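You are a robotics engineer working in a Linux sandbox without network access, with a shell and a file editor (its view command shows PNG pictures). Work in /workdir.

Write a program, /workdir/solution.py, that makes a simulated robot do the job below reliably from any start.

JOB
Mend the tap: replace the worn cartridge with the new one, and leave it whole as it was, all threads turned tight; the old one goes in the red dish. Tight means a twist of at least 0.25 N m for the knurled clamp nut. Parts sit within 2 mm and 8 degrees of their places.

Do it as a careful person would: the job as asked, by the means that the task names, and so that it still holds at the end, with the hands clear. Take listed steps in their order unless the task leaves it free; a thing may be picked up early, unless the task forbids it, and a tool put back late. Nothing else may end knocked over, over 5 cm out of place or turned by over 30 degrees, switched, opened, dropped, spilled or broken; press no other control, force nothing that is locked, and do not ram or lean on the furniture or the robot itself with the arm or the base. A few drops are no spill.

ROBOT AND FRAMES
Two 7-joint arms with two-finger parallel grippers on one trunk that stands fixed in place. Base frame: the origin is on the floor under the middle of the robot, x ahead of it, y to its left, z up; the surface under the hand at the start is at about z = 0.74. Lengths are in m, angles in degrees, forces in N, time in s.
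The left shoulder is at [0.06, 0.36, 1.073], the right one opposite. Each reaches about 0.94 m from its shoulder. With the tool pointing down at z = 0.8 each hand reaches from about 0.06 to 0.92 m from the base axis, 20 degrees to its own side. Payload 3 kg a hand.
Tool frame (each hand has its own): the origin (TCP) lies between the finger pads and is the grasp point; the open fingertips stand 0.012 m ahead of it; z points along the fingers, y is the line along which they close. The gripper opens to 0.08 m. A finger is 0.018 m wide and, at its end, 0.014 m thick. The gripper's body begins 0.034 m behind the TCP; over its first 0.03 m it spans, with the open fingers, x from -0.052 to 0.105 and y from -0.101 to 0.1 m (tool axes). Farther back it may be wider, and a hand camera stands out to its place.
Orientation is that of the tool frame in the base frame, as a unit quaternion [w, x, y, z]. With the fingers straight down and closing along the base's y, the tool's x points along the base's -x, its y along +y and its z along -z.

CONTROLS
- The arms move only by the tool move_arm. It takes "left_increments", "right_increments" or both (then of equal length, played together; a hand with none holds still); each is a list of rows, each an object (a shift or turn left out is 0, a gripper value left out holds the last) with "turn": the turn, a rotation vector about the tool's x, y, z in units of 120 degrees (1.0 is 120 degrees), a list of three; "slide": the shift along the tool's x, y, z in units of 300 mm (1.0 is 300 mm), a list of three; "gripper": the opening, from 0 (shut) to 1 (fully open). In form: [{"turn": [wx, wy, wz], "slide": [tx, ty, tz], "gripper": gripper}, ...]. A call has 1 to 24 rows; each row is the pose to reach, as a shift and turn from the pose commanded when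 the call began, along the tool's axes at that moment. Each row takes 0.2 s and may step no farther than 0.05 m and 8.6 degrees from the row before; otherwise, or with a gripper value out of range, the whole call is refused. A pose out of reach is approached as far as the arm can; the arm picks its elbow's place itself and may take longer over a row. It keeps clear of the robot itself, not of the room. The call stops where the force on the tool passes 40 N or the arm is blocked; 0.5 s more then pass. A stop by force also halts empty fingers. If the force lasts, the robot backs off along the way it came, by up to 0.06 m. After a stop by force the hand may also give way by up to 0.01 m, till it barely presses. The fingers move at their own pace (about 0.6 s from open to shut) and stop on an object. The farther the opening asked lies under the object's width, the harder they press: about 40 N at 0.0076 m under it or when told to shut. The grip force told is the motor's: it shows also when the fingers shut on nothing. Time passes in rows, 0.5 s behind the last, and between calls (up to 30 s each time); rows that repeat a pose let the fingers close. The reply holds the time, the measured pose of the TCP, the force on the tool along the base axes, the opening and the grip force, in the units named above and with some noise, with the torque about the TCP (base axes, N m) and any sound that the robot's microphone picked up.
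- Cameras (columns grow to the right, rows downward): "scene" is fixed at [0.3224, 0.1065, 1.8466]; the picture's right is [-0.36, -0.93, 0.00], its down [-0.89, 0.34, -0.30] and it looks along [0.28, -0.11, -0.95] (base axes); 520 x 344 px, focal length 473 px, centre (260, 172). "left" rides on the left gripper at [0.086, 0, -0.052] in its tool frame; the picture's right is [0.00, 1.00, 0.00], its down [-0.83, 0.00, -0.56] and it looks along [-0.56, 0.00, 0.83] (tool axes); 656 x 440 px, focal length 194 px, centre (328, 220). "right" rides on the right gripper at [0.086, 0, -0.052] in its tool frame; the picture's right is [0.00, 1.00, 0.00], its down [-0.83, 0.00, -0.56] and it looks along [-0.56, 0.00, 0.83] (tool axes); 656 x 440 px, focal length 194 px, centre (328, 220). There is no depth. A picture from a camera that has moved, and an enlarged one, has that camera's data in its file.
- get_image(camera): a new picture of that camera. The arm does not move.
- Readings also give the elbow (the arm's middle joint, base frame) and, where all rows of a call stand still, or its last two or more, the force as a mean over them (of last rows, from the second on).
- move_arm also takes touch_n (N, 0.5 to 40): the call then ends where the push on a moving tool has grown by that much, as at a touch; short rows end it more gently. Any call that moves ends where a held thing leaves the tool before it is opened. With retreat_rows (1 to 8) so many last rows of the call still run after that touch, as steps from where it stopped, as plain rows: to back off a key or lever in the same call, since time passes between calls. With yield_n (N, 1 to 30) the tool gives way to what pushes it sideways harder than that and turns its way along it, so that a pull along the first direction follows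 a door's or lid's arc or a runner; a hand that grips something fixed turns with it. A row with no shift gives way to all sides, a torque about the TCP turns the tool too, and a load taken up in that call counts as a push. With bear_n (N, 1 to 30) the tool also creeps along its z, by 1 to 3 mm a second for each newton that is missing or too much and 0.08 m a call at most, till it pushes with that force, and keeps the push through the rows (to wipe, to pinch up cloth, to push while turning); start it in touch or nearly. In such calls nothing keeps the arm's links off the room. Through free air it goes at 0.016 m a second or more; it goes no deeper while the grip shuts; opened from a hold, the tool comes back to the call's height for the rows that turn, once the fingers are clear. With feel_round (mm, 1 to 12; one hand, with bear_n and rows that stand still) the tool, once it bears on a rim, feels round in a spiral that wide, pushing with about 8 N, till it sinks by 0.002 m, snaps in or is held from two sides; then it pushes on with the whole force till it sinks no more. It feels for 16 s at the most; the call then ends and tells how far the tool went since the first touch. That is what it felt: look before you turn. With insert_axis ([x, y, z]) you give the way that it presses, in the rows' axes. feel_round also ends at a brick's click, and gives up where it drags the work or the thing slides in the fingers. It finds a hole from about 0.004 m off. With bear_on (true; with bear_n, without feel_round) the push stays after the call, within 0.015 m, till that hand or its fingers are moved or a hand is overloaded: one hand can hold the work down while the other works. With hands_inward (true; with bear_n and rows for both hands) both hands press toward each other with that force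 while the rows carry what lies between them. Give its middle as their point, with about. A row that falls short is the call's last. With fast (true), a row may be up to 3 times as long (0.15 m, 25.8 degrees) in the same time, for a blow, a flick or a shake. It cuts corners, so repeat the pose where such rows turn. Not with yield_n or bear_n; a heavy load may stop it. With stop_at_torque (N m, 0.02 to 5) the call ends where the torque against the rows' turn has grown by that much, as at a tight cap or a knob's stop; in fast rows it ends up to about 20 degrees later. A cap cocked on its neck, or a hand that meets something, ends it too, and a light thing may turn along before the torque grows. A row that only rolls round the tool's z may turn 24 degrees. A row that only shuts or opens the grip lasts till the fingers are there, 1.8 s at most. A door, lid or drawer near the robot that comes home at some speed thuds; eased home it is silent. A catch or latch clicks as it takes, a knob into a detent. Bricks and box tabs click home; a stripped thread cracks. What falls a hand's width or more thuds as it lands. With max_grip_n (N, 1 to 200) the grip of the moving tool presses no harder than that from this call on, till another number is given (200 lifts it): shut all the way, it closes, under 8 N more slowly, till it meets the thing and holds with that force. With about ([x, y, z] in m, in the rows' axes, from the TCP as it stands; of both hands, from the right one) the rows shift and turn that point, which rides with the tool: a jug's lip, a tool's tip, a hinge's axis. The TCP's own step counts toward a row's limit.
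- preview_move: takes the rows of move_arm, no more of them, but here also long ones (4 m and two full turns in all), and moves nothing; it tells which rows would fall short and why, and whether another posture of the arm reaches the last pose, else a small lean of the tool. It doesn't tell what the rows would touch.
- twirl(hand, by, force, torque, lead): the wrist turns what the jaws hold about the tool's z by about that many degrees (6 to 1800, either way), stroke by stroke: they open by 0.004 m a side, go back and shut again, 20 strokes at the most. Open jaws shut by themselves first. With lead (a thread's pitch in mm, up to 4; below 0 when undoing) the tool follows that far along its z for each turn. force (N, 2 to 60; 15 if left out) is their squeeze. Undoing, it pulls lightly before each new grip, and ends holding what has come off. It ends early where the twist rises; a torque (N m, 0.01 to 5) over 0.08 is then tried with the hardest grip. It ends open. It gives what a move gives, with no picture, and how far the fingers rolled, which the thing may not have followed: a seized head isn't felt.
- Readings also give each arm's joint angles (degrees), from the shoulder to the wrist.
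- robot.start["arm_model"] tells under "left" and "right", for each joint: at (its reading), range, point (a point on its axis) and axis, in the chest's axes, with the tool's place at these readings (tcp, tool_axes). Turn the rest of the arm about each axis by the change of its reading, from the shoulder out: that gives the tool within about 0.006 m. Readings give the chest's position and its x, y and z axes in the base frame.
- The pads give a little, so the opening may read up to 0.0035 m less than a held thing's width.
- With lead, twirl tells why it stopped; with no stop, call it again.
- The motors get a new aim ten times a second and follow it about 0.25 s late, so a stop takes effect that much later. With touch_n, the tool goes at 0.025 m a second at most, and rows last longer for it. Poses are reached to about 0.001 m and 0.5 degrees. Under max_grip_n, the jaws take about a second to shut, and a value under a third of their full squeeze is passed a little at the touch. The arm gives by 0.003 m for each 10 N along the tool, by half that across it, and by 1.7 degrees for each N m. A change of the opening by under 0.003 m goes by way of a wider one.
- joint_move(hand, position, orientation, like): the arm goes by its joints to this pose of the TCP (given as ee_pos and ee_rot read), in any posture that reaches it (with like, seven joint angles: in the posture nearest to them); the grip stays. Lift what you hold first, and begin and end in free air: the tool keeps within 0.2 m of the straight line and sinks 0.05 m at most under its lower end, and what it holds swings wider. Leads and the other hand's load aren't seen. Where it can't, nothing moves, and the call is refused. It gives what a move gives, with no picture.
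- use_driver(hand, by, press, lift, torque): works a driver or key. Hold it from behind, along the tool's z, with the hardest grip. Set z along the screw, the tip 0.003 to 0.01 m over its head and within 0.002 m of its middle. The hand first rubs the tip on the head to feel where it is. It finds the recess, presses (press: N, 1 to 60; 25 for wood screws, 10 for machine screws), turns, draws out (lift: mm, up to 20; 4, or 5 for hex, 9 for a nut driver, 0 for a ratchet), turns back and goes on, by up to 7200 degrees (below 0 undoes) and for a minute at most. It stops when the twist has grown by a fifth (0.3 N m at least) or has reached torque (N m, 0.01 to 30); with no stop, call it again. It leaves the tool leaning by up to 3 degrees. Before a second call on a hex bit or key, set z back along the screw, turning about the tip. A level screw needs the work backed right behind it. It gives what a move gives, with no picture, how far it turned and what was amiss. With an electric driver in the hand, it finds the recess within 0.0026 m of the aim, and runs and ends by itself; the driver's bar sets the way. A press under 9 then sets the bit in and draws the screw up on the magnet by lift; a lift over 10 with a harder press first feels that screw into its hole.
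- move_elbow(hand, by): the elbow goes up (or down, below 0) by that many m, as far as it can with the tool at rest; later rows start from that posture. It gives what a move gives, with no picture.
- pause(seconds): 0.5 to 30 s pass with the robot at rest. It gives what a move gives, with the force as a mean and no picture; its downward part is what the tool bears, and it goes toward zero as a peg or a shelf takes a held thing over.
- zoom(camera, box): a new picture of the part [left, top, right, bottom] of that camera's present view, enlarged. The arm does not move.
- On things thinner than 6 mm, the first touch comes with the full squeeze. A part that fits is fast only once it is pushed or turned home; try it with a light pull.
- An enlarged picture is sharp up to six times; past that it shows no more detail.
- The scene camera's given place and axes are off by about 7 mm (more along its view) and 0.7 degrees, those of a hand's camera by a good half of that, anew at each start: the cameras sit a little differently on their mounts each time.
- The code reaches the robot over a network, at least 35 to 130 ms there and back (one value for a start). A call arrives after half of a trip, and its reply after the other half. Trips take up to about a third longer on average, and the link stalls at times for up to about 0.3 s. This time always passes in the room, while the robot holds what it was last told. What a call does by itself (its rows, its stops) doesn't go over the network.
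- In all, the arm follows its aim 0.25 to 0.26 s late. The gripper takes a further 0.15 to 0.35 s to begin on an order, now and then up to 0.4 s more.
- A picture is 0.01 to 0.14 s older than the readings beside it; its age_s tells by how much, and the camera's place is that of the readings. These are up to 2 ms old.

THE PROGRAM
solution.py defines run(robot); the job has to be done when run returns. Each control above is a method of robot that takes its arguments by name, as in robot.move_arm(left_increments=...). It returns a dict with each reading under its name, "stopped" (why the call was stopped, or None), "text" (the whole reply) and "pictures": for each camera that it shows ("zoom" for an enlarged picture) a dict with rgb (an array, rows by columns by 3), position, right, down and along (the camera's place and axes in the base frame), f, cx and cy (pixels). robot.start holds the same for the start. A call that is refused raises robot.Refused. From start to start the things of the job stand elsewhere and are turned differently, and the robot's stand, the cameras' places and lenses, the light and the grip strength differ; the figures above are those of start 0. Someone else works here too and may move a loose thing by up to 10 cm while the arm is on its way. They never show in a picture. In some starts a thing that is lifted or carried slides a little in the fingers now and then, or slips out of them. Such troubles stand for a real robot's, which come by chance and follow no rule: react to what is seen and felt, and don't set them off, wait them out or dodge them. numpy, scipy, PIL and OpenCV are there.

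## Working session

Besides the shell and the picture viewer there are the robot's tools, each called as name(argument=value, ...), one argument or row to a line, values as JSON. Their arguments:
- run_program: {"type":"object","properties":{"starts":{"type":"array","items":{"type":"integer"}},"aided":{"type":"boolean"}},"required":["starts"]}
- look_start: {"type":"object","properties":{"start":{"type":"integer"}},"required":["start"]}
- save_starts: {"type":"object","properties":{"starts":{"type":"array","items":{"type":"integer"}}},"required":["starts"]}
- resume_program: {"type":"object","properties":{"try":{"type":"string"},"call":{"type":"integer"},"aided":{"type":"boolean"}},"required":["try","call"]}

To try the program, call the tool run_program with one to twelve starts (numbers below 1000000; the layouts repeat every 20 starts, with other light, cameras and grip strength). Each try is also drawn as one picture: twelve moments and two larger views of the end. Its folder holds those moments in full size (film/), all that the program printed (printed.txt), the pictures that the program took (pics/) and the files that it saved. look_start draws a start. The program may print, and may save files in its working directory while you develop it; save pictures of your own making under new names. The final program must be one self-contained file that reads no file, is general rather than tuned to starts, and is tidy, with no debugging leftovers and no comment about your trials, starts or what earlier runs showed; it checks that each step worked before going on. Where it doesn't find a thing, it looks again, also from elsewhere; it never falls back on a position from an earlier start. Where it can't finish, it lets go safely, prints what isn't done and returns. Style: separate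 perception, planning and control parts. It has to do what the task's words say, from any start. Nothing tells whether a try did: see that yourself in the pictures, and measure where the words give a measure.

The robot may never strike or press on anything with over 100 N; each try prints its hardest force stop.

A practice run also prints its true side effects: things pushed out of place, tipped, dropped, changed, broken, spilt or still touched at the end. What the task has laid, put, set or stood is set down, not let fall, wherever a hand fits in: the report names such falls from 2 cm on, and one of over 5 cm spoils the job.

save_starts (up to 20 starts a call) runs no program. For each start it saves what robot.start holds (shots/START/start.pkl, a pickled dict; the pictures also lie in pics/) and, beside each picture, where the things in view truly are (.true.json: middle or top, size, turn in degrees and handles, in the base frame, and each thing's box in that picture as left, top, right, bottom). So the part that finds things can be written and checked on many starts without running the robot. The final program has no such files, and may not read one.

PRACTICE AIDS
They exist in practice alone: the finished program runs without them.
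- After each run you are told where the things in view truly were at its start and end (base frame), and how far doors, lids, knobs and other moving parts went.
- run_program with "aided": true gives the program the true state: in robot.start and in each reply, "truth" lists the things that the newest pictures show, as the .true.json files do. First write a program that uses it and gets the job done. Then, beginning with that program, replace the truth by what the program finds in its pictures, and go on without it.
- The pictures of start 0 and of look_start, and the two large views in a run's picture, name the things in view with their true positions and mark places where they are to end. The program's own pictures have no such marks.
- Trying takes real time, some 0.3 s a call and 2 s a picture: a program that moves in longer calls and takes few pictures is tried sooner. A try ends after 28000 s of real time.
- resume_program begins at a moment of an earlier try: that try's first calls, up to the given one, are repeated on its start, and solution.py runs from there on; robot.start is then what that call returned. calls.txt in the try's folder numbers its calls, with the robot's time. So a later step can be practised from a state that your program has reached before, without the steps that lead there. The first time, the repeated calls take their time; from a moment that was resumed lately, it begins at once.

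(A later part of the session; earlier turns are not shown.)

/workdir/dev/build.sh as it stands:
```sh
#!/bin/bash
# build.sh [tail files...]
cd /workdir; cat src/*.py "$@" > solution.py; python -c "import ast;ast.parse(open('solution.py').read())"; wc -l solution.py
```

```bash
cd /workdir && dev/build.sh dev/tail.py && cat dev/tail.py && ls runs | tail -5 && cat src/h_job.py
```

```text
1872 solution.py


# ---- dev logging
import pickle as _pk, time as _tm, traceback as _tb, sys as _sys
np.set_printoptions(precision=4,suppress=True,linewidth=170)
_F=open('log.txt','w'); _print=print; _PATH=[]
def print(*a,**k):
    _print(*a,file=_F,flush=True)
    if not str(a[0]).startswith((' ','#')): _print(f'[{_N[0]}]',*a)
_LOG=[]; _N=[0]; _J=[None]; _TRUTH={}
_NAMES={LEVER:'tap lever',DOME:'chrome dome cover',NUT:'knurled clamp nut',WORN:'worn cartridge',NEW:'new cartridge',TAP:'mixer tap',DISH:'red dish',TRAY:'grey parts tray'}
_call=Link.call
def _c(self,control,**k):
    _N[0]+=1; r=_call(self,control,**k)
    for t in r.get('truth') or []: _TRUTH[t['name']]=t
    if 'left_elbow' in r: _PATH.append(dict(call=_N[0],control=control,**{k:r[k] for k in r if k.startswith(('left_','right_'))}))
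    if control=='twirl' or 'blocked' in (r.get('stopped') or ''): print('      >>',r['text'][r['text'].find('chest axes'):][-400:].replace('\n',' | '))
    st=r.get('stopped'); side=k.get('hand') or k.get('camera') or ('left' if 'left_increments' in k else 'right'); fn=_sys._getframe(1).f_code.co_name
    if control=='joint_move' or r.get('heard') or (st and 'as much as' not in st) or control=='twirl' or 'bear_n' in k or 'stop_at_torque' in k or 'touch_n' in k or fn=='set_fingers':
        print(f"      #{_N[0]} t={r['t']:.0f} {side[0]} {control if control!='move_arm' else fn} {[x for x in k if 'incr' not in x]} p={r[side+'_ee_pos']} F={r[side+'_wrist_force']} Tz={r[side+'_ft_torque'][2]} w={r[side+'_gripper_width']} g={r[side+'_grasp_force']} {r.get('heard') or ''} {(st or '')[:110]} {r.get('fingers rolled','')} {r[side+'_joint angles'] if control in ('joint_move','twirl') else ''}")
    return r
Link.call=_c
def _wrap(owner,name):
    f=getattr(owner,name) if owner else globals()[name]
    def g(*a,**k):
        t0=_tm.time(); r=f(*a,**k)
        th=next(x for x in a if isinstance(x,Thing)); v=a[0] if name=='fit_held' else a[1][0]; nv=1 if name=='fit_held' else len(a[1])
        pose=v.tool@r.pose if name=='fit_held' else r.pose; extra=''
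        if name=='fit_held': d=difference(r.pose,a[2]); extra=f'change {(d[:3]*1000).round(1)} {d[3:].round(1)} hold {(r.pose[:3,3]*1000).round(1)}'
        if name=='fit_on_tap': extra=f'gap {(difference(r.pose,a[0].seat(th))[:3]*1000).round(1)}'
        t=_TRUTH.get(_NAMES[th])
        if t: extra+=f" err {((apply(pose,th.model.middle)-t['centre'])*1000).round(1)} tyaw {t['yaw']} ttilt {t['tilt']}"
        print(f"   #{_N[0]} {name}{nv} {th.name} s={r.score:.2f} p={pose[:3,3]} yaw={yaw_of(pose):.1f} tilt={tilt_of(pose):.1f} {extra} ({_tm.time()-t0:.1f}s)")
        [e.update(kind=name,thing=th.name,pose=pose,score=r.score) for e in _LOG[-nv:]]
        return r
    setattr(owner,name,g) if owner else globals().__setitem__(name,g)
for _n in [n for n in dir(Scene) if n.startswith('fit_') and n!='fit_caught']: _wrap(Scene,_n)
_wrap(None,'fit_held')
_look=Hand.look
def _l(self,*a,**k):
    v=_look(self,*a,**k); S=_J[0].scene
    _LOG.append(dict(call=_N[0],side=self.side,jpg=cv2.imencode('.png',v.rgb.astype(np.uint8))[1],f=v.f,c=v.centre+.5,tool=v.tool,mount=v.mount,width=self.width,truth=dict(_TRUTH),
        loose={t.name:p for t,p in S.loose.items()},mounted=[t.name for t in S.mounted],held=(self.part.name,self.hold) if self.part else None,height=S.height))
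    return v
Hand.look=_l
_cal=calibrate
def calibrate(*a):
    m,s=_cal(*a); print(f'   calibrate s={s.score:.2f} mount',(difference(m,MOUNT)*[1e3,1e3,1e3,1,1,1]).round(2),'tap',s.pose[:3,3],round(yaw_of(s.pose),2)); return m,s
def _trace(name):
    f=getattr(Job,name)
    def g(self,*a,**k):
        print(f"#{_N[0]} t={self.link.readings['t']:.0f} {name}",[x.name for x in a if isinstance(x,Thing)],[x.side for x in a if isinstance(x,Hand)]); return f(self,*a,**k)
    setattr(Job,name,g)
for _n in ('pick','park','discard','fit','seat','hand_over','withdraw'): _trace(_n)
_init=Job.__init__
def _i(self,robot): _J[0]=self; _init(self,robot)
Job.__init__=_i
_run=run
def run(robot):
    try: _run(robot)
    except Exception: _tb.print_exc(file=_sys.stdout)
    finally:
        S=_J[0].scene; _pk.dump(dict(path=_PATH,log=_LOG,top=S.top,bare=S.bare,clutter=S.clutter),open('log.pkl','wb'))
051_start82
051_start83
051_start84
052_start76
053_start77
# ======================================================================================
# The job
# ======================================================================================

ATTEMPTS = 7
THREAD_HELD, THREAD_START = 4.5 * MM, 8.5 * MM
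TORQUES = (0.34, 0.33, 0.31, 0.3)


class Job:
    """Each step starts from what is known of the scene, so that it can be begun anew after a mishap."""

    def __init__(self, robot):
        self.link, self.scene = Link(robot), Scene()
        self.hands = {side: Hand(self.link, self.scene, side) for side in SIDES}
        for side, hand in self.hands.items():
            hand.partner = self.hands[OTHER[side]]
        self.scout = Scout(self.hands, self.scene)

    def steps(self):
        yield "look the table over", self.scout.survey
        for part in (LEVER, DOME, NUT):
            yield f"take the {part.name} off", functools.partial(self.put_aside, part)
        yield "put the worn cartridge in the red dish", self.discard
        for part in (NEW, NUT, DOME, LEVER):
            yield f"fit the {part.name}", functools.partial(self.fit, part)
        yield "see that the worn cartridge is still in the dish", self.confirm_discarded
        yield "clear the hands", self.withdraw

    # ---- taking and setting down

    def holder(self):
        return next((hand for hand in self.hands.values() if hand.part), None)

    @contextlib.contextmanager
    def wary(self, tool):
        """If what the hand does at this pose fails, shun the pose and look what stands round it."""
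        try:
            yield
        except Trouble:
            self.scene.snags.append(tool)
            self.scout.review(tool[:3, 3])
            raise

    def take(self, part, onward=lambda side, hold: True):
        """The hand that holds the part so that onward(side, hold) agrees; it is passed on or set down if need be."""
        for _ in range(4):
            hand = self.holder() or self.pick(part, onward)
            if tilt_of(hand.grip.rest) > 0 and not onward(hand.side, hand.hold):
                hand = self.hand_over(hand)
            if onward(hand.side, hand.hold):
                return hand
            self.park(hand, SIDES)
        raise Trouble(f"the {part.name} cannot be held as is needed")

    def reach_for(self, part, onward):
        """Bring a hand to just above the part, looking at it on the way; returns the hand and its grip."""
        scene, scout = self.scene, self.scout
        scout.find(TAP, part)
        side, grip = plan_grip(scene, part, SIDES, onward)
        hand = self.hands[side]
        hand.travel(backed(scene.pose(part) @ grip.pose, 0.04))
        scout.inspect(hand, TAP if part in scene.mounted else part)
        _, grip = plan_grip(scene, part, [side], onward)
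        hand.approach(backed(scene.pose(part) @ grip.pose, 0.04), opening=grip.opening)
        if not scene.on_tap(part):
            scout.inspect(hand, part)
            if not is_alike(backed(scene.pose(part) @ grip.pose, 0.04), hand.aim):
                _, grip = plan_grip(scene, part, [side], onward)
            hand.approach(backed(scene.pose(part) @ grip.pose, 0.04), opening=grip.opening)
        return hand, grip

    def pick(self, part, onward):
        """Grip the part and lift it clear; returns the hand."""
        scene = self.scene
        hand, grip = self.reach_for(part, onward)
        pose, on_tap = scene.pose(part), scene.on_tap(part)
        scene.lose(part)
        with self.wary(pose @ grip.pose):
            hand.feel_to(pose @ grip.pose)
            hold, rise = inverse(hand.pose) @ pose, part.draw if on_tap else 0.02
            if part is NUT and on_tap:
                threaded = pose[2, 3] < scene.seat(NUT)[2, 3] + THREAD_HELD
                if threaded or not hand.lift(part, grip, hold, rise, force=6):
                    self.unscrew(hand)
            if not (hand.part or hand.lift(part, grip, hold, rise, force=15)):
                raise Trouble("it does not come free")
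        hand.rise()
        return hand

    def hand_over(self, giver):
        """Let the other hand take the held part from above its top, if it can; returns the hand that then has it."""
        taker, part = giver.partner, giver.part
        giver.travel(lookout(giver.side))
        self.scout.measure_hold(giver)
        try:
            grip = self.hold_out(giver)
            if grip is None:
                return giver
            taker.move(backed(giver.pose @ giver.hold @ grip.pose, 0.04), opening=grip.opening)
            pose = self.scout.locate_offered(taker)
            taker.feel_to(pose @ grip.pose)
            taker.grasp(part, grip, inverse(taker.pose) @ pose)
            giver.release()
        finally:
            for hand in (taker, giver) if giver.part else (giver, taker):
                hand.move(backed(hand.aim, 0.06))
            for hand in (giver, taker):
                hand.swing(lookout(hand.side))
        return taker

    def hold_out(self, giver):
        """Bring the hands together in the first way that the arms can go; returns the other hand's grip, if any."""
        for tool, grip in plan_handovers(self.scene, self.link.arms, giver.part, giver.side, giver.hold, giver.grip):
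            with contextlib.suppress(Refusal):
                giver.swing(tool)
                giver.partner.swing(backed(tool @ giver.hold @ grip.pose, 0.09))
                return grip
        return None

    def set_down(self, hand, pose):
        """Lower the held part till it rests at the pose, let go, and look that it stays."""
        part = hand.part
        hand.approach(shifted(pose @ inverse(hand.hold), 0.04 * UP))
        self.scout.measure_hold(hand)
        tool = pose @ inverse(hand.hold)
        with self.wary(tool):
            if not (hand.lower_to(tool) and self.scout.is_below(hand, pose[2, 3] + 0.006, doubt=0.016)):
                raise Trouble("it did not come to rest where it was to be set down")
        self.scene.note(part, pose)
        hand.release()
        hand.rise()
        self.scout.inspect(hand, part)

    def park(self, hand, sides):
        """Set the held part down on the table where the hands of these sides reach it."""
        places = parking_places(self.scene, hand.part, sides, self.scene.loose.get(TAP, hand.pose)[:3, 3])
        self.set_down(hand, plan_setting(self.scene, hand.part, hand.side, hand.hold, hand.grip, places))

    def put_aside(self, part):
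        hand = self.take(part)
        self.park(hand, [hand.side])

    def discard(self):
        scene, scout = self.scene, self.scout
        scout.find(TAP, DISH)
        hand = self.take(WORN, lambda side, hold: stretch(side, easy_pose(side, scene.pose(DISH)[:3, 3])) <= 1)
        hand.travel(easy_pose(hand.side, scene.pose(DISH)[:3, 3]))
        scout.inspect(hand, DISH)
        middle = scene.pose(DISH)[:3, 3] + 4 * MM * UP
        self.set_down(hand, plan_setting(scene, WORN, hand.side, hand.hold, hand.grip, [(0, middle)]))
        scout.inspect(hand, DISH)
        if not scene.in_dish(WORN):
            raise Trouble("the worn cartridge is not in the dish")

    def confirm_discarded(self):
        if not self.holder():
            for thing in (DISH, WORN):
                self.scout.visit(thing)
        if self.holder() or not self.scene.in_dish(WORN):
            self.discard()

    # ---- work at the tap

    def fit(self, part):
        scene = self.scene

        def can_seat(side, hold):
            return is_plain(hold) and any(np.isfinite(cost) for cost, _ in seatings(scene, part, side, hold))

        self.scout.find(TAP)
        hand = self.take(part, can_seat)
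        if not (self.seat(hand) or self.seat(hand)):
            self.park(hand, [hand.side])
            raise Trouble("it does not go onto its seat")
        scene.lost[part] = hand.pose[:3, 3]
        hand.release()
        tight = part is not NUT or self.screw_on(hand)
        if not self.scout.check_seat(hand, part):
            raise Trouble("it is not seen on its seat")
        hand.rise()
        if not tight or part is LEVER and not self.link.snapped:
            raise Trouble("it is not fast")

    def seat(self, hand):
        """Bring the held part onto its seat, or the nut onto its thread; tells whether it got there."""
        scene, part = self.scene, hand.part
        hand.travel(plan_seating(scene, part, hand.side, hand.hold))
        self.scout.inspect(hand, TAP)
        for _ in range(3):
            hold = hand.hold
            hand.approach(shifted(plan_seating(scene, part, hand.side, hold), (part.draw + 0.006) * UP))
            if not self.scout.measure_hold(hand):
                return False
            change = difference(hand.hold, hold)
            if max(abs(change[:2])) < 0.8 * MM and max(abs(change[3:])) < 1.5:
                break
        self.link.sounds = ""

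        def arrived():
            height = scene.seat(part)[2, 3] + (THREAD_START if part is NUT else SEATED)
            return self.scout.is_below(hand, height) and (part is not LEVER or self.link.snapped)

        hand.move(shifted(plan_seating(scene, part, hand.side, hand.hold), -0.006 * UP), step=0.003, touch_n=4)
        for _ in range(2):
            if arrived():
                break
            hand.press(feel_round=3)
        hand.press()
        return arrived()

    def face_nut(self, hand, rise):
        """Put the open fingers squarely round the nut, with the wrist in the middle of its range."""
        position = self.scene.seat(NUT)[:3, 3] + (NUT.grip + rise) * UP
        hand.move(easy_pose(hand.side, position), opening=hand.grip.opening)

    @staticmethod
    def unscrew(hand):
        """Undo the nut till it is off. Where it catches on the end of its thread, a short turn back frees it."""
        for _ in range(7):
            reason = hand.twirl(by=-1500, lead=-2)
            if "come off" in reason:
                return
            if reason:
                hand.twirl(by=60, lead=2, torque=0.08)
        hand.set_fingers(0.08)
        raise Trouble("the nut does not come off its thread")

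    def screw_on(self, hand):
        """Run the nut down and tighten it well over 0.25 N m; tells whether the twist rose that far."""
        hand.move(backed(hand.aim, 0.008))
        self.face_nut(hand, 5 * MM)
        hand.twirl(by=800, lead=2)
        for torque in TORQUES:
            self.face_nut(hand, MM)
            if "torque asked" in hand.twirl(by=360, lead=2, torque=torque):
                return True
        return False

    # ---- ending

    def withdraw(self):
        for hand in sorted(self.hands.values(), key=lambda hand: hand.pose[2, 3]):
            hand.rest()

    def let_go(self, hand):
        """Lower the held part straight down till it rests on something, and open the fingers."""
        hand.move(at_height(hand.aim, self.scene.height), step=0.005, touch_n=3)
        hand.release()

    def give_up(self):
        """Set down what is held and clear the hands, as far as that goes."""
        for action in (lambda hand: self.park(hand, [hand.side]), self.let_go):
            if self.holder():
                attempt("set the held part down", lambda: self.holder() and action(self.holder()), 2)
        attempt("clear the hands", self.withdraw, 2)


def attempt(name, step, count):
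    """Try the step up to so many times; tells whether it worked."""
    for _ in range(count):
        try:
            step()
            return True
        except (Trouble, ValueError) as trouble:
            print(f"Trying to {name}: {trouble}.")
    return False


def run(robot):
    job = Job(robot)
    steps = list(job.steps())
    for index, (name, step) in enumerate(steps):
        if not attempt(name, step, ATTEMPTS):
            job.give_up()
            print("Not done: " + "; ".join(name for name, _ in steps[index:]) + ".")
            return
    print("The tap is mended.")
```

run_program(
  starts=[85,86,87,88,89,90,91,92,93,94,95,96],
  aided=true,
)

```text
start 85: the program ran to its end; ended at 739 s after 270 calls; force stops 0; side effects: none; picture: runs/054_start85/film.png
truly, at the start (base frame, m): mixer tap middle [0.464, -0.036, 0.798], turned -42.0 degrees; new cartridge middle [0.47, 0.427, 0.777], turned -142.0 degrees; chrome dome cover middle [0.443, -0.017, 0.859], turned -42.0 degrees; tap lever middle [0.469, -0.04, 0.892], turned -42.0 degrees; mixer scrap top [0.484, -0.218, 0.744], turned -94.0 degrees; red dish middle [0.484, -0.218, 0.751], turned -94.0 degrees; grey parts tray middle [0.502, 0.237, 0.746], turned -65.0 degrees; paddle wheel middle [0.775, -0.395, 0.769], turned -100.0 degrees
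truly, at the end (base frame, m): mixer tap middle [0.463, -0.035, 0.798], turned -42.0 degrees; new cartridge middle [0.442, -0.017, 0.856], turned 138.0 degrees; chrome dome cover middle [0.443, -0.017, 0.859], turned -119.0 degrees; tap lever middle [0.468, -0.04, 0.892], turned -42.0 degrees; worn cartridge middle [0.483, -0.217, 0.78], turned -120.0 degrees; mixer scrap top [0.484, -0.218, 0.744], turned -94.0 degrees
[196] Trying to fit the dome cover: the dome cover is not where it was.
[270] The tap is mended.

start 86: the program ran to its end; ended at 730 s after 253 calls; force stops 0; side effects: none; picture: runs/054_start86/film.png
truly, at the start (base frame, m): mixer tap middle [0.606, -0.14, 0.798], turned -90.0 degrees; new cartridge middle [0.727, 0.149, 0.78], turned 143.0 degrees; chrome dome cover middle [0.606, -0.112, 0.859], turned -90.0 degrees; tap lever middle [0.606, -0.146, 0.892], turned -90.0 degrees; mixer scrap top [0.729, -0.359, 0.744], turned -97.0 degrees; grey parts tray middle [0.659, 0.109, 0.746], turned -107.0 degrees
truly, at the end (base frame, m): mixer tap middle [0.606, -0.14, 0.798], turned -90.0 degrees; new cartridge middle [0.606, -0.112, 0.856], turned 91.0 degrees; chrome dome cover middle [0.606, -0.112, 0.859], turned -93.0 degrees; tap lever middle [0.606, -0.146, 0.892], turned -89.0 degrees; worn cartridge middle [0.729, -0.36, 0.78], turned -140.0 degrees; mixer scrap top [0.729, -0.359, 0.744], turned -97.0 degrees
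[253] The tap is mended.

start 87: the program ran to its end; ended at 784 s after 297 calls; force stops 0; side effects: none; picture: runs/054_start87/film.png
truly, at the start (base frame, m): mixer tap middle [0.575, -0.013, 0.798], turned -62.0 degrees; new cartridge middle [0.514, 0.362, 0.777], turned -127.0 degrees; chrome dome cover middle [0.562, 0.012, 0.859], turned -62.0 degrees; tap lever middle [0.578, -0.019, 0.892], turned -62.0 degrees; mixer scrap top [0.674, -0.252, 0.744], turned -60.0 degrees; red dish middle [0.674, -0.252, 0.751], turned -60.0 degrees
truly, at the end (base frame, m): mixer tap middle [0.575, -0.013, 0.798], turned -63.0 degrees; new cartridge middle [0.562, 0.011, 0.856], turned -63.0 degrees; chrome dome cover middle [0.562, 0.012, 0.859], turned -69.0 degrees; knurled clamp nut middle [0.562, 0.012, 0.855], turned -75.0 degrees; tap lever middle [0.578, -0.019, 0.892], turned -63.0 degrees; worn cartridge middle [0.674, -0.252, 0.78], turned -120.0 degrees; mixer scrap top [0.674, -0.252, 0.744], turned -60.0 degrees
[133] Trying to fit the new cartridge: the new cartridge slipped out of the fingers.
[204] Trying to fit the new cartridge: it does not go onto its seat.
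[297] The tap is mended.

start 88: the program ran to its end; ended at 724 s after 269 calls; force stops 0; side effects: none; picture: runs/054_start88/film.png
truly, at the start (base frame, m): mixer tap middle [0.597, -0.147, 0.798], turned -132.0 degrees; new cartridge middle [0.741, 0.006, 0.777], turned 69.0 degrees; chrome dome cover middle [0.615, -0.127, 0.859], turned -132.0 degrees; tap lever middle [0.592, -0.152, 0.892], turned -132.0 degrees; mixer scrap top [0.575, -0.34, 0.744], turned -81.0 degrees; red dish middle [0.575, -0.34, 0.751], turned -81.0 degrees; grey parts tray middle [0.629, 0.194, 0.746], turned -125.0 degrees; tap leaflet middle [0.899, 0.012, 0.873], turned -84.0 degrees
truly, at the end (base frame, m): mixer tap middle [0.597, -0.147, 0.798], turned -133.0 degrees; new cartridge middle [0.616, -0.128, 0.856], turned -133.0 degrees; chrome dome cover middle [0.616, -0.127, 0.859], turned -132.0 degrees; tap lever middle [0.592, -0.152, 0.892], turned -133.0 degrees; worn cartridge middle [0.574, -0.34, 0.78], turned -140.0 degrees; mixer scrap top [0.575, -0.34, 0.744], turned -81.0 degrees
[164] Trying to fit the new cartridge: it does not go onto its seat.
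[269] The tap is mended.

start 89: the program ran to its end; ended at 659 s after 231 calls; force stops 0; side effects: none; picture: runs/054_start89/film.png
truly, at the start (base frame, m): mixer tap middle [0.672, -0.099, 0.798], turned -97.0 degrees; new cartridge middle [0.651, 0.265, 0.78], turned -104.0 degrees; chrome dome cover middle [0.675, -0.072, 0.859], turned -97.0 degrees; tap lever middle [0.671, -0.106, 0.892], turned -97.0 degrees; mixer scrap top [0.573, -0.304, 0.744], turned -78.0 degrees
truly, at the end (base frame, m): mixer tap middle [0.672, -0.099, 0.798], turned -98.0 degrees; new cartridge middle [0.676, -0.072, 0.856], turned -98.0 degrees; chrome dome cover middle [0.675, -0.071, 0.859], turned -98.0 degrees; tap lever middle [0.671, -0.106, 0.892], turned -97.0 degrees; worn cartridge middle [0.574, -0.304, 0.78], turned -120.0 degrees; mixer scrap top [0.573, -0.304, 0.744], turned -78.0 degrees
[231] The tap is mended.

start 90: the program ran to its end; ended at 721 s after 238 calls; force stops 0; side effects: none; picture: runs/054_start90/film.png
truly, at the start (base frame, m): mixer tap middle [0.705, -0.114, 0.798], turned -113.0 degrees; new cartridge middle [0.656, 0.114, 0.78], turned -119.0 degrees; chrome dome cover middle [0.716, -0.089, 0.859], turned -113.0 degrees; tap lever middle [0.702, -0.12, 0.892], turned -113.0 degrees; mixer scrap top [0.618, -0.316, 0.744], turned -109.0 degrees; grey parts tray middle [0.648, 0.194, 0.746], turned -119.0 degrees; red dish middle [0.618, -0.316, 0.751], turned -109.0 degrees
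truly, at the end (base frame, m): mixer tap middle [0.705, -0.114, 0.798], turned -113.0 degrees; new cartridge middle [0.716, -0.089, 0.856], turned -113.0 degrees; chrome dome cover middle [0.716, -0.089, 0.859], turned -113.0 degrees; tap lever middle [0.702, -0.12, 0.892], turned -113.0 degrees; worn cartridge middle [0.617, -0.316, 0.78], turned -140.0 degrees; mixer scrap top [0.618, -0.316, 0.744], turned -109.0 degrees
[238] The tap is mended.

start 91: the program ran to its end; ended at 241 s after 94 calls; force stops 0; side effects: none; picture: runs/054_start91/film.png
truly, at the start (base frame, m): mixer tap middle [0.605, 0.035, 0.798], turned -141.0 degrees; new cartridge middle [0.482, 0.315, 0.777], turned -162.0 degrees; chrome dome cover middle [0.627, 0.052, 0.859], turned -141.0 degrees; tap lever middle [0.6, 0.031, 0.892], turned -141.0 degrees; mixer scrap top [0.694, -0.194, 0.744], turned -68.0 degrees; red dish middle [0.694, -0.194, 0.751], turned -68.0 degrees
truly, at the end (base frame, m): mixer tap middle [0.605, 0.035, 0.798], turned -141.0 degrees; new cartridge middle [0.482, 0.315, 0.777], turned -162.0 degrees; chrome dome cover middle [0.627, 0.052, 0.859], turned -141.0 degrees; knurled clamp nut middle [0.627, 0.052, 0.855], turned -141.0 degrees; tap lever middle [0.639, -0.023, 0.766], turned 143.0 degrees; worn cartridge middle [0.627, 0.052, 0.856], turned -141.0 degrees; mixer scrap top [0.694, -0.194, 0.744], turned -68.0 degrees
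[63] Trying to take the lever off: the lever slipped out of the fingers.
[93] Trying to take the lever off: no hand can get hold of the lever.
[93] Trying to take the lever off: no hand can get hold of the lever.
[93] Trying to take the lever off: no hand can get hold of the lever.
[93] Trying to take the lever off: no hand can get hold of the lever.
[93] Trying to take the lever off: no hand can get hold of the lever.
[93] Trying to take the lever off: no hand can get hold of the lever.
[94] Not done: take the lever off; take the dome cover off; take the clamp nut off; put the worn cartridge in the red dish; fit the new cartridge; fit the clamp nut; fit the dome cover; fit the lever; see that the worn cartridge is still in the dish; clear the hands.

start 92: the program ran to its end; ended at 670 s after 227 calls; force stops 0; side effects: none; picture: runs/054_start92/film.png
truly, at the start (base frame, m): mixer tap middle [0.509, -0.031, 0.798], turned -66.0 degrees; new cartridge middle [0.559, 0.183, 0.78], turned 81.0 degrees; chrome dome cover middle [0.498, -0.006, 0.859], turned -66.0 degrees; tap lever middle [0.512, -0.037, 0.892], turned -66.0 degrees; mixer scrap top [0.575, -0.221, 0.744], turned -84.0 degrees; grey parts tray middle [0.519, 0.271, 0.746], turned -68.0 degrees; red dish middle [0.575, -0.221, 0.751], turned -84.0 degrees; tap leaflet middle [0.835, -0.065, 0.873], turned -76.0 degrees; paddle wheel middle [0.775, -0.395, 0.769], turned -100.0 degrees
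truly, at the end (base frame, m): mixer tap middle [0.509, -0.031, 0.798], turned -66.0 degrees; new cartridge middle [0.498, -0.005, 0.856], turned 114.0 degrees; chrome dome cover middle [0.498, -0.006, 0.859], turned -66.0 degrees; tap lever middle [0.512, -0.037, 0.892], turned -66.0 degrees; worn cartridge middle [0.576, -0.221, 0.78], turned -120.0 degrees; mixer scrap top [0.575, -0.221, 0.744], turned -84.0 degrees
[227] The tap is mended.

start 93: the program ran to its end; ended at 647 s after 228 calls; force stops 0; side effects: none; picture: runs/054_start93/film.png
truly, at the start (base frame, m): mixer tap middle [0.562, -0.126, 0.798], turned -131.0 degrees; new cartridge middle [0.554, 0.131, 0.78], turned 72.0 degrees; chrome dome cover middle [0.58, -0.105, 0.859], turned -131.0 degrees; tap lever middle [0.557, -0.131, 0.892], turned -131.0 degrees; mixer scrap top [0.519, -0.317, 0.744], turned -101.0 degrees; grey parts tray middle [0.614, 0.203, 0.746], turned -104.0 degrees; red dish middle [0.519, -0.317, 0.751], turned -101.0 degrees
truly, at the end (base frame, m): mixer tap middle [0.562, -0.126, 0.798], turned -131.0 degrees; new cartridge middle [0.58, -0.106, 0.856], turned 49.0 degrees; chrome dome cover middle [0.58, -0.106, 0.859], turned -131.0 degrees; tap lever middle [0.557, -0.131, 0.892], turned -131.0 degrees; worn cartridge middle [0.52, -0.318, 0.78], turned -120.0 degrees; mixer scrap top [0.519, -0.317, 0.744], turned -101.0 degrees
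[228] The tap is mended.

start 94: the program ran to its end; ended at 680 s after 252 calls; force stops 0; side effects: none; picture: runs/054_start94/film.png
truly, at the start (base frame, m): mixer tap middle [0.684, 0.054, 0.798], turned -52.0 degrees; new cartridge middle [0.612, 0.51, 0.777], turned -75.0 degrees; chrome dome cover middle [0.667, 0.076, 0.859], turned -52.0 degrees; tap lever middle [0.688, 0.049, 0.892], turned -52.0 degrees; mixer scrap top [0.577, -0.181, 0.744], turned -65.0 degrees; grey parts tray middle [0.541, 0.327, 0.746], turned -87.0 degrees; red dish middle [0.577, -0.181, 0.751], turned -65.0 degrees
truly, at the end (base frame, m): mixer tap middle [0.684, 0.054, 0.798], turned -52.0 degrees; new cartridge middle [0.667, 0.076, 0.856], turned -52.0 degrees; chrome dome cover middle [0.667, 0.076, 0.859], turned -52.0 degrees; knurled clamp nut middle [0.667, 0.076, 0.855], turned 25.0 degrees; tap lever middle [0.688, 0.049, 0.892], turned -52.0 degrees; worn cartridge middle [0.576, -0.181, 0.78], turned -100.0 degrees; mixer scrap top [0.577, -0.181, 0.744], turned -65.0 degrees
[155] Trying to fit the clamp nut: the clamp nut slipped out of the fingers.
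[252] The tap is mended.

start 95: the program ran to its end; ended at 705 s after 276 calls; force stops 0; side effects: none; picture: runs/054_start95/film.png
truly, at the start (base frame, m): mixer tap middle [0.704, -0.073, 0.798], turned -116.0 degrees; new cartridge middle [0.756, 0.134, 0.777], turned 74.0 degrees; chrome dome cover middle [0.716, -0.049, 0.859], turned -116.0 degrees; tap lever middle [0.701, -0.079, 0.892], turned -116.0 degrees; mixer scrap top [0.561, -0.276, 0.744], turned -65.0 degrees; grey parts tray middle [0.563, 0.189, 0.746], turned -88.0 degrees; red dish middle [0.561, -0.276, 0.751], turned -65.0 degrees
truly, at the end (base frame, m): mixer tap middle [0.704, -0.073, 0.798], turned -116.0 degrees; new cartridge middle [0.716, -0.049, 0.856], turned 64.0 degrees; chrome dome cover middle [0.716, -0.048, 0.859], turned -115.0 degrees; tap lever middle [0.701, -0.079, 0.892], turned -116.0 degrees; worn cartridge middle [0.561, -0.276, 0.78], turned -119.0 degrees; mixer scrap top [0.561, -0.276, 0.744], turned -65.0 degrees
[221] Trying to fit the lever: it is not fast.
[237] Trying to fit the lever: it is not fast.
[256] Trying to fit the lever: it is not fast.
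[276] The tap is mended.

start 96: the program ran to its end; ended at 612 s after 215 calls; force stops 0; side effects: none; picture: runs/054_start96/film.png
truly, at the start (base frame, m): mixer tap middle [0.543, -0.001, 0.798], turned -97.0 degrees; new cartridge middle [0.572, 0.305, 0.78], turned 144.0 degrees; chrome dome cover middle [0.547, 0.026, 0.859], turned -97.0 degrees; tap lever middle [0.542, -0.008, 0.892], turned -97.0 degrees; mixer scrap top [0.465, -0.188, 0.744], turned -81.0 degrees; grey parts tray middle [0.541, 0.327, 0.746], turned -106.0 degrees; red dish middle [0.465, -0.188, 0.751], turned -81.0 degrees
truly, at the end (base frame, m): mixer tap middle [0.543, -0.001, 0.798], turned -98.0 degrees; new cartridge middle [0.546, 0.026, 0.856], turned 83.0 degrees; chrome dome cover middle [0.546, 0.026, 0.859], turned -98.0 degrees; tap lever middle [0.542, -0.007, 0.892], turned -98.0 degrees; worn cartridge middle [0.465, -0.187, 0.78], turned -80.0 degrees; mixer scrap top [0.465, -0.188, 0.744], turned -81.0 degrees
truly, parts that move: baby oil bottle flip lid turns from 0 (shut) to 150 (open) degrees: -0 at the start, -0 to -0 on the way, -0 at the end
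[215] The tap is mended.
```

```bash
cd /workdir && cat dev/lg.sh && dev/lg.sh 054_start91 0 94 220 | head -120
```

```text
#!/bin/bash
# lg.sh run from to  (call numbers)
d=$(ls -d /workdir/runs/$1* | head -1); f=$d/log.txt; [ -f $f ] || f=$d/printed.txt
awk -v a=${2:-0} -v b=${3:-99999} '{ if (match($0,/#[0-9]+/)) n=substr($0,RSTART+1,RLENGTH-1)+0; if (n>=a && n<=b) print }' $f | sed 's/; the commanded pose.*//; s/stopped in row \([0-9]*\) ([a-z]* hand): the force on the tool changed by as much as was asked/TOUCH\1/; s/ ttilt 0//; s/ tilt=0.0//; s/ ([0-9.]*s)$//; s/  */ /g' | cut -c1-${4:-190}
 #8 fit_around1 tap s=0.29 p=[0.6146 0.055 0.74 ] yaw=-141.1 err [-11.5 3. 0.5] tyaw -141.0
 #9 fit_around1 tap s=0.08 p=[1.0784 0.2989 0.74 ] yaw=-87.9 err [474.4 236.9 0.5] tyaw -141.0
 #10 fit_around1 tap s=0.13 p=[0.6168 0.3311 0.74 ] yaw=-70.8 err [ 20.7 270.5 0.5] tyaw -141.0
 #11 fit_around1 tap s=0.12 p=[0.6033 0.3903 0.74 ] yaw=-70.9 err [ 7.1 329.8 0.5] tyaw -141.0
 #12 fit_around1 tap s=0.14 p=[ 0.8769 -0.0932 0.74 ] yaw=-85.4 err [ 274.1 -155.1 0.5] tyaw -141.0
 #13 fit_around1 tap s=0.12 p=[0.6201 0.3215 0.74 ] yaw=-70.8 err [ 24. 260.9 0.5] tyaw -141.0
 #17 t=31 r joint_move ['hand', 'position', 'orientation', 'like'] p=[0.6059, 0.0465, 1.0047] F=[0.3, -0.9, 1.7] Tz=-0.05 w=0.08 g=0.0 [34.2, 48.8, 3.8, 51.9, -0.8, 103.4, 5.6]
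 #20 t=36 r joint_move ['hand', 'position', 'orientation', 'like'] p=[0.6221, -0.0053, 1.0052] F=[-0.4, 0.0, 0.3] Tz=0.04 w=0.08 g=0.0 [26.8, 20.3, 1.9, 103.5, 23.4, 51.0, -82.1]
 calibrate s=0.43 mount [-5.85 1.07 4.46 0.19 -0.69 0.21] tap [0.6264 0.0523 0.7389] -141.09
 calibrate s=0.45 mount [-0.76 0.44 3.45 -0.25 0.25 0.16] tap [0.6264 0.0524 0.7395] -141.02
 #40 t=84 l joint_move ['hand', 'position', 'orientation', 'like'] p=[0.5196, 0.25, 1.1496] F=[-0.6, 0.1, -0.2] Tz=0.0 w=0.0801 g=0.0 [15.1, -15.6, -1.5, 124.0, -0.3, 71.7, 13.9]
 #46 fit_around1 red dish s=0.50 p=[ 0.6928 -0.1944 0.7395] yaw=21.8 err [-1.2 -0.4 -0.7] tyaw -68.0
 #50 fit_around1 tray s=0.39 p=[0.6513 0.3431 0.7395] yaw=109.9 err [-3.7 0.1 -0.7] tyaw -71.0
 #54 fit_around1 new cartridge s=0.41 p=[0.4813 0.3148 0.7395] yaw=18.1 err [-0.7 -0.2 -1.2] tyaw -162.0
#54 t=102 pick ['lever'] []
 #57 fit_again1 tap s=0.49 p=[0.6274 0.0521 0.7395] yaw=-141.1 err [1.3 0.1 0. ] tyaw -141.0
 #59 t=119 l play ['touch_n'] p=[0.6269, 0.052, 0.8908] F=[0.4, -0.2, 0.3] Tz=0.01 w=0.072 g=0.0 
 #60 t=120 l set_fingers [] p=[0.6266, 0.0523, 0.8908] F=[-0.9, 0.9, -0.6] Tz=0.01 w=0.0417 g=24.1 
 #61 t=123 l play ['touch_n'] p=[0.6268, 0.0516, 0.9153] F=[-0.7, -0.3, -0.1] Tz=-0.04 w=0.0417 g=23.8 pop 
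 #62 t=124 l play [] p=[0.6275, 0.0525, 0.9645] F=[-0.1, 0.0, -0.7] Tz=0.02 w=0.0328 g=0.1 thud 
 #63 t=126 l set_fingers [] p=[0.6276, 0.0525, 0.9644] F=[0.2, -0.2, 0.3] Tz=-0.02 w=0.0721 g=0.1 
Trying to take the lever off: the lever slipped out of the fingers.
#63 t=126 pick ['lever'] []
 #67 t=135 l joint_move ['hand', 'position', 'orientation', 'like'] p=[0.675, -0.0121, 1.0297] F=[-0.3, -0.2, 0.0] Tz=0.0 w=0.0721 g=0.0 [31.1, 33.2, 0.1, 77.2, 0.1, 69.7, 67.7]
 #71 t=146 l joint_move ['hand', 'position', 'orientation', 'like'] p=[0.6227, -0.0282, 1.0296] F=[0.3, 0.0, 0.1] Tz=0.03 w=0.0721 g=0.1 [32.7, 25.9, 2.4, 88.8, -1.3, 65.4, -148.2]
 #73 fit_again1 tap s=0.44 p=[0.6264 0.0523 0.7395] yaw=-141.0 err [0.4 0.3 0. ] tyaw -141.0
 #73 fit_on_tap3 lever s=-0.03 p=[0.6262 0.0523 0.8893] yaw=-139.6 tilt=0.4 gap [-0.2 -0. 15.8] err [-38.8 53.1 140.1] tyaw 143.0 ttilt 90
 #73 fit_askew3 lever s=0.01 p=[0.6264 0.0479 0.8588] yaw=-142.5 tilt=14.9 err [-36.4 54.5 117.5] tyaw 143.0 ttilt 90
 #75 t=160 l joint_move ['hand', 'position', 'orientation', 'like'] p=[0.7035, 0.076, 1.0298] F=[0.6, 0.2, -1.2] Tz=0.02 w=0.0721 g=0.0 [23.1, 30.0, 0.8, 82.2, -0.2, 68.0, -49.4]
 #77 fit_around1 lever s=0.23 p=[ 0.6767 -0.0283 0.7604] yaw=139.4 tilt=90.0 err [ 1. 3.7 -9.7] tyaw 143.0 ttilt 90
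 #78 fit_around1 lever s=0.12 p=[0.7945 0.1803 0.7604] yaw=-100.0 tilt=90.0 err [166.4 167. -9.7] tyaw 143.0 ttilt 90
 #79 fit_around1 lever s=0.07 p=[ 0.4685 -0.0378 0.7604] yaw=178.1 tilt=90.0 err [-204.9 -30.7 -9.7] tyaw 143.0 ttilt 90
 #80 fit_around1 lever s=0.10 p=[ 0.8103 -0.0193 0.7604] yaw=109.9 tilt=90.0 err [175.8 41.3 -9.7] tyaw 143.0 ttilt 90
 #81 fit_around1 lever s=0.07 p=[ 0.416 -0.0307 0.7604] yaw=0.0 tilt=90.0 err [-189.2 -24.8 -9.7] tyaw 143.0 ttilt 90
 #82 fit_around1 lever s=0.11 p=[0.377 0.0193 0.7604] yaw=20.0 tilt=90.0 err [-236.1 69.9 -9.7] tyaw 143.0 ttilt 90
 #85 t=199 r joint_move ['hand', 'position', 'orientation', 'like'] p=[0.6013, -0.0054, 1.0303] F=[-0.1, 0.7, -0.8] Tz=-0.03 w=0.08 g=0.1 [33.3, 19.0, 0.0, 99.0, -0.3, 61.8, -39.9]
 #88 t=205 r joint_move ['hand', 'position', 'orientation', 'like'] p=[0.6721, 0.0517, 1.0296] F=[0.7, -0.9, 0.3] Tz=0.01 w=0.08 g=0.2 [34.2, 37.7, -0.4, 69.8, 0.2, 72.5, -149.4]
 #92 t=215 r joint_move ['hand', 'position', 'orientation', 'like'] p=[0.7206, 0.0344, 1.03] F=[-0.1, 0.7, 0.8] Tz=-0.01 w=0.08 g=0.0 [30.9, 47.5, 0.0, 53.0, -0.3, 79.5, 67.7]
 #93 fit_around3 lever s=0.23 p=[ 0.6771 -0.0295 0.7604] yaw=139.8 tilt=90.0 err [ 1.3 2.3 -9.7] tyaw 143.0 ttilt 90
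 #93 fit_askew3 lever s=0.30 p=[ 0.6768 -0.0295 0.7598] yaw=142.0 tilt=88.3 err [ 0.6 1. -3.9] tyaw 143.0 ttilt 90
Trying to take the lever off: no hand can get hold of the lever.
#93 t=215 pick ['lever'] []
Trying to take the lever off: no hand can get hold of the lever.
#93 t=215 pick ['lever'] []
Trying to take the lever off: no hand can get hold of the lever.
#93 t=215 pick ['lever'] []
Trying to take the lever off: no hand can get hold of the lever.
#93 t=215 pick ['lever'] []
Trying to take the lever off: no hand can get hold of the lever.
#93 t=215 pick ['lever'] []
Trying to take the lever off: no hand can get hold of the lever.
#93 t=215 withdraw [] []
Not done: take the lever off; take the dome cover off; take the clamp nut off; put the worn cartridge in the red dish; fit the new cartridge; fit the clamp nut; fit the dome cover; fit the lever; see that the worn cartri
```

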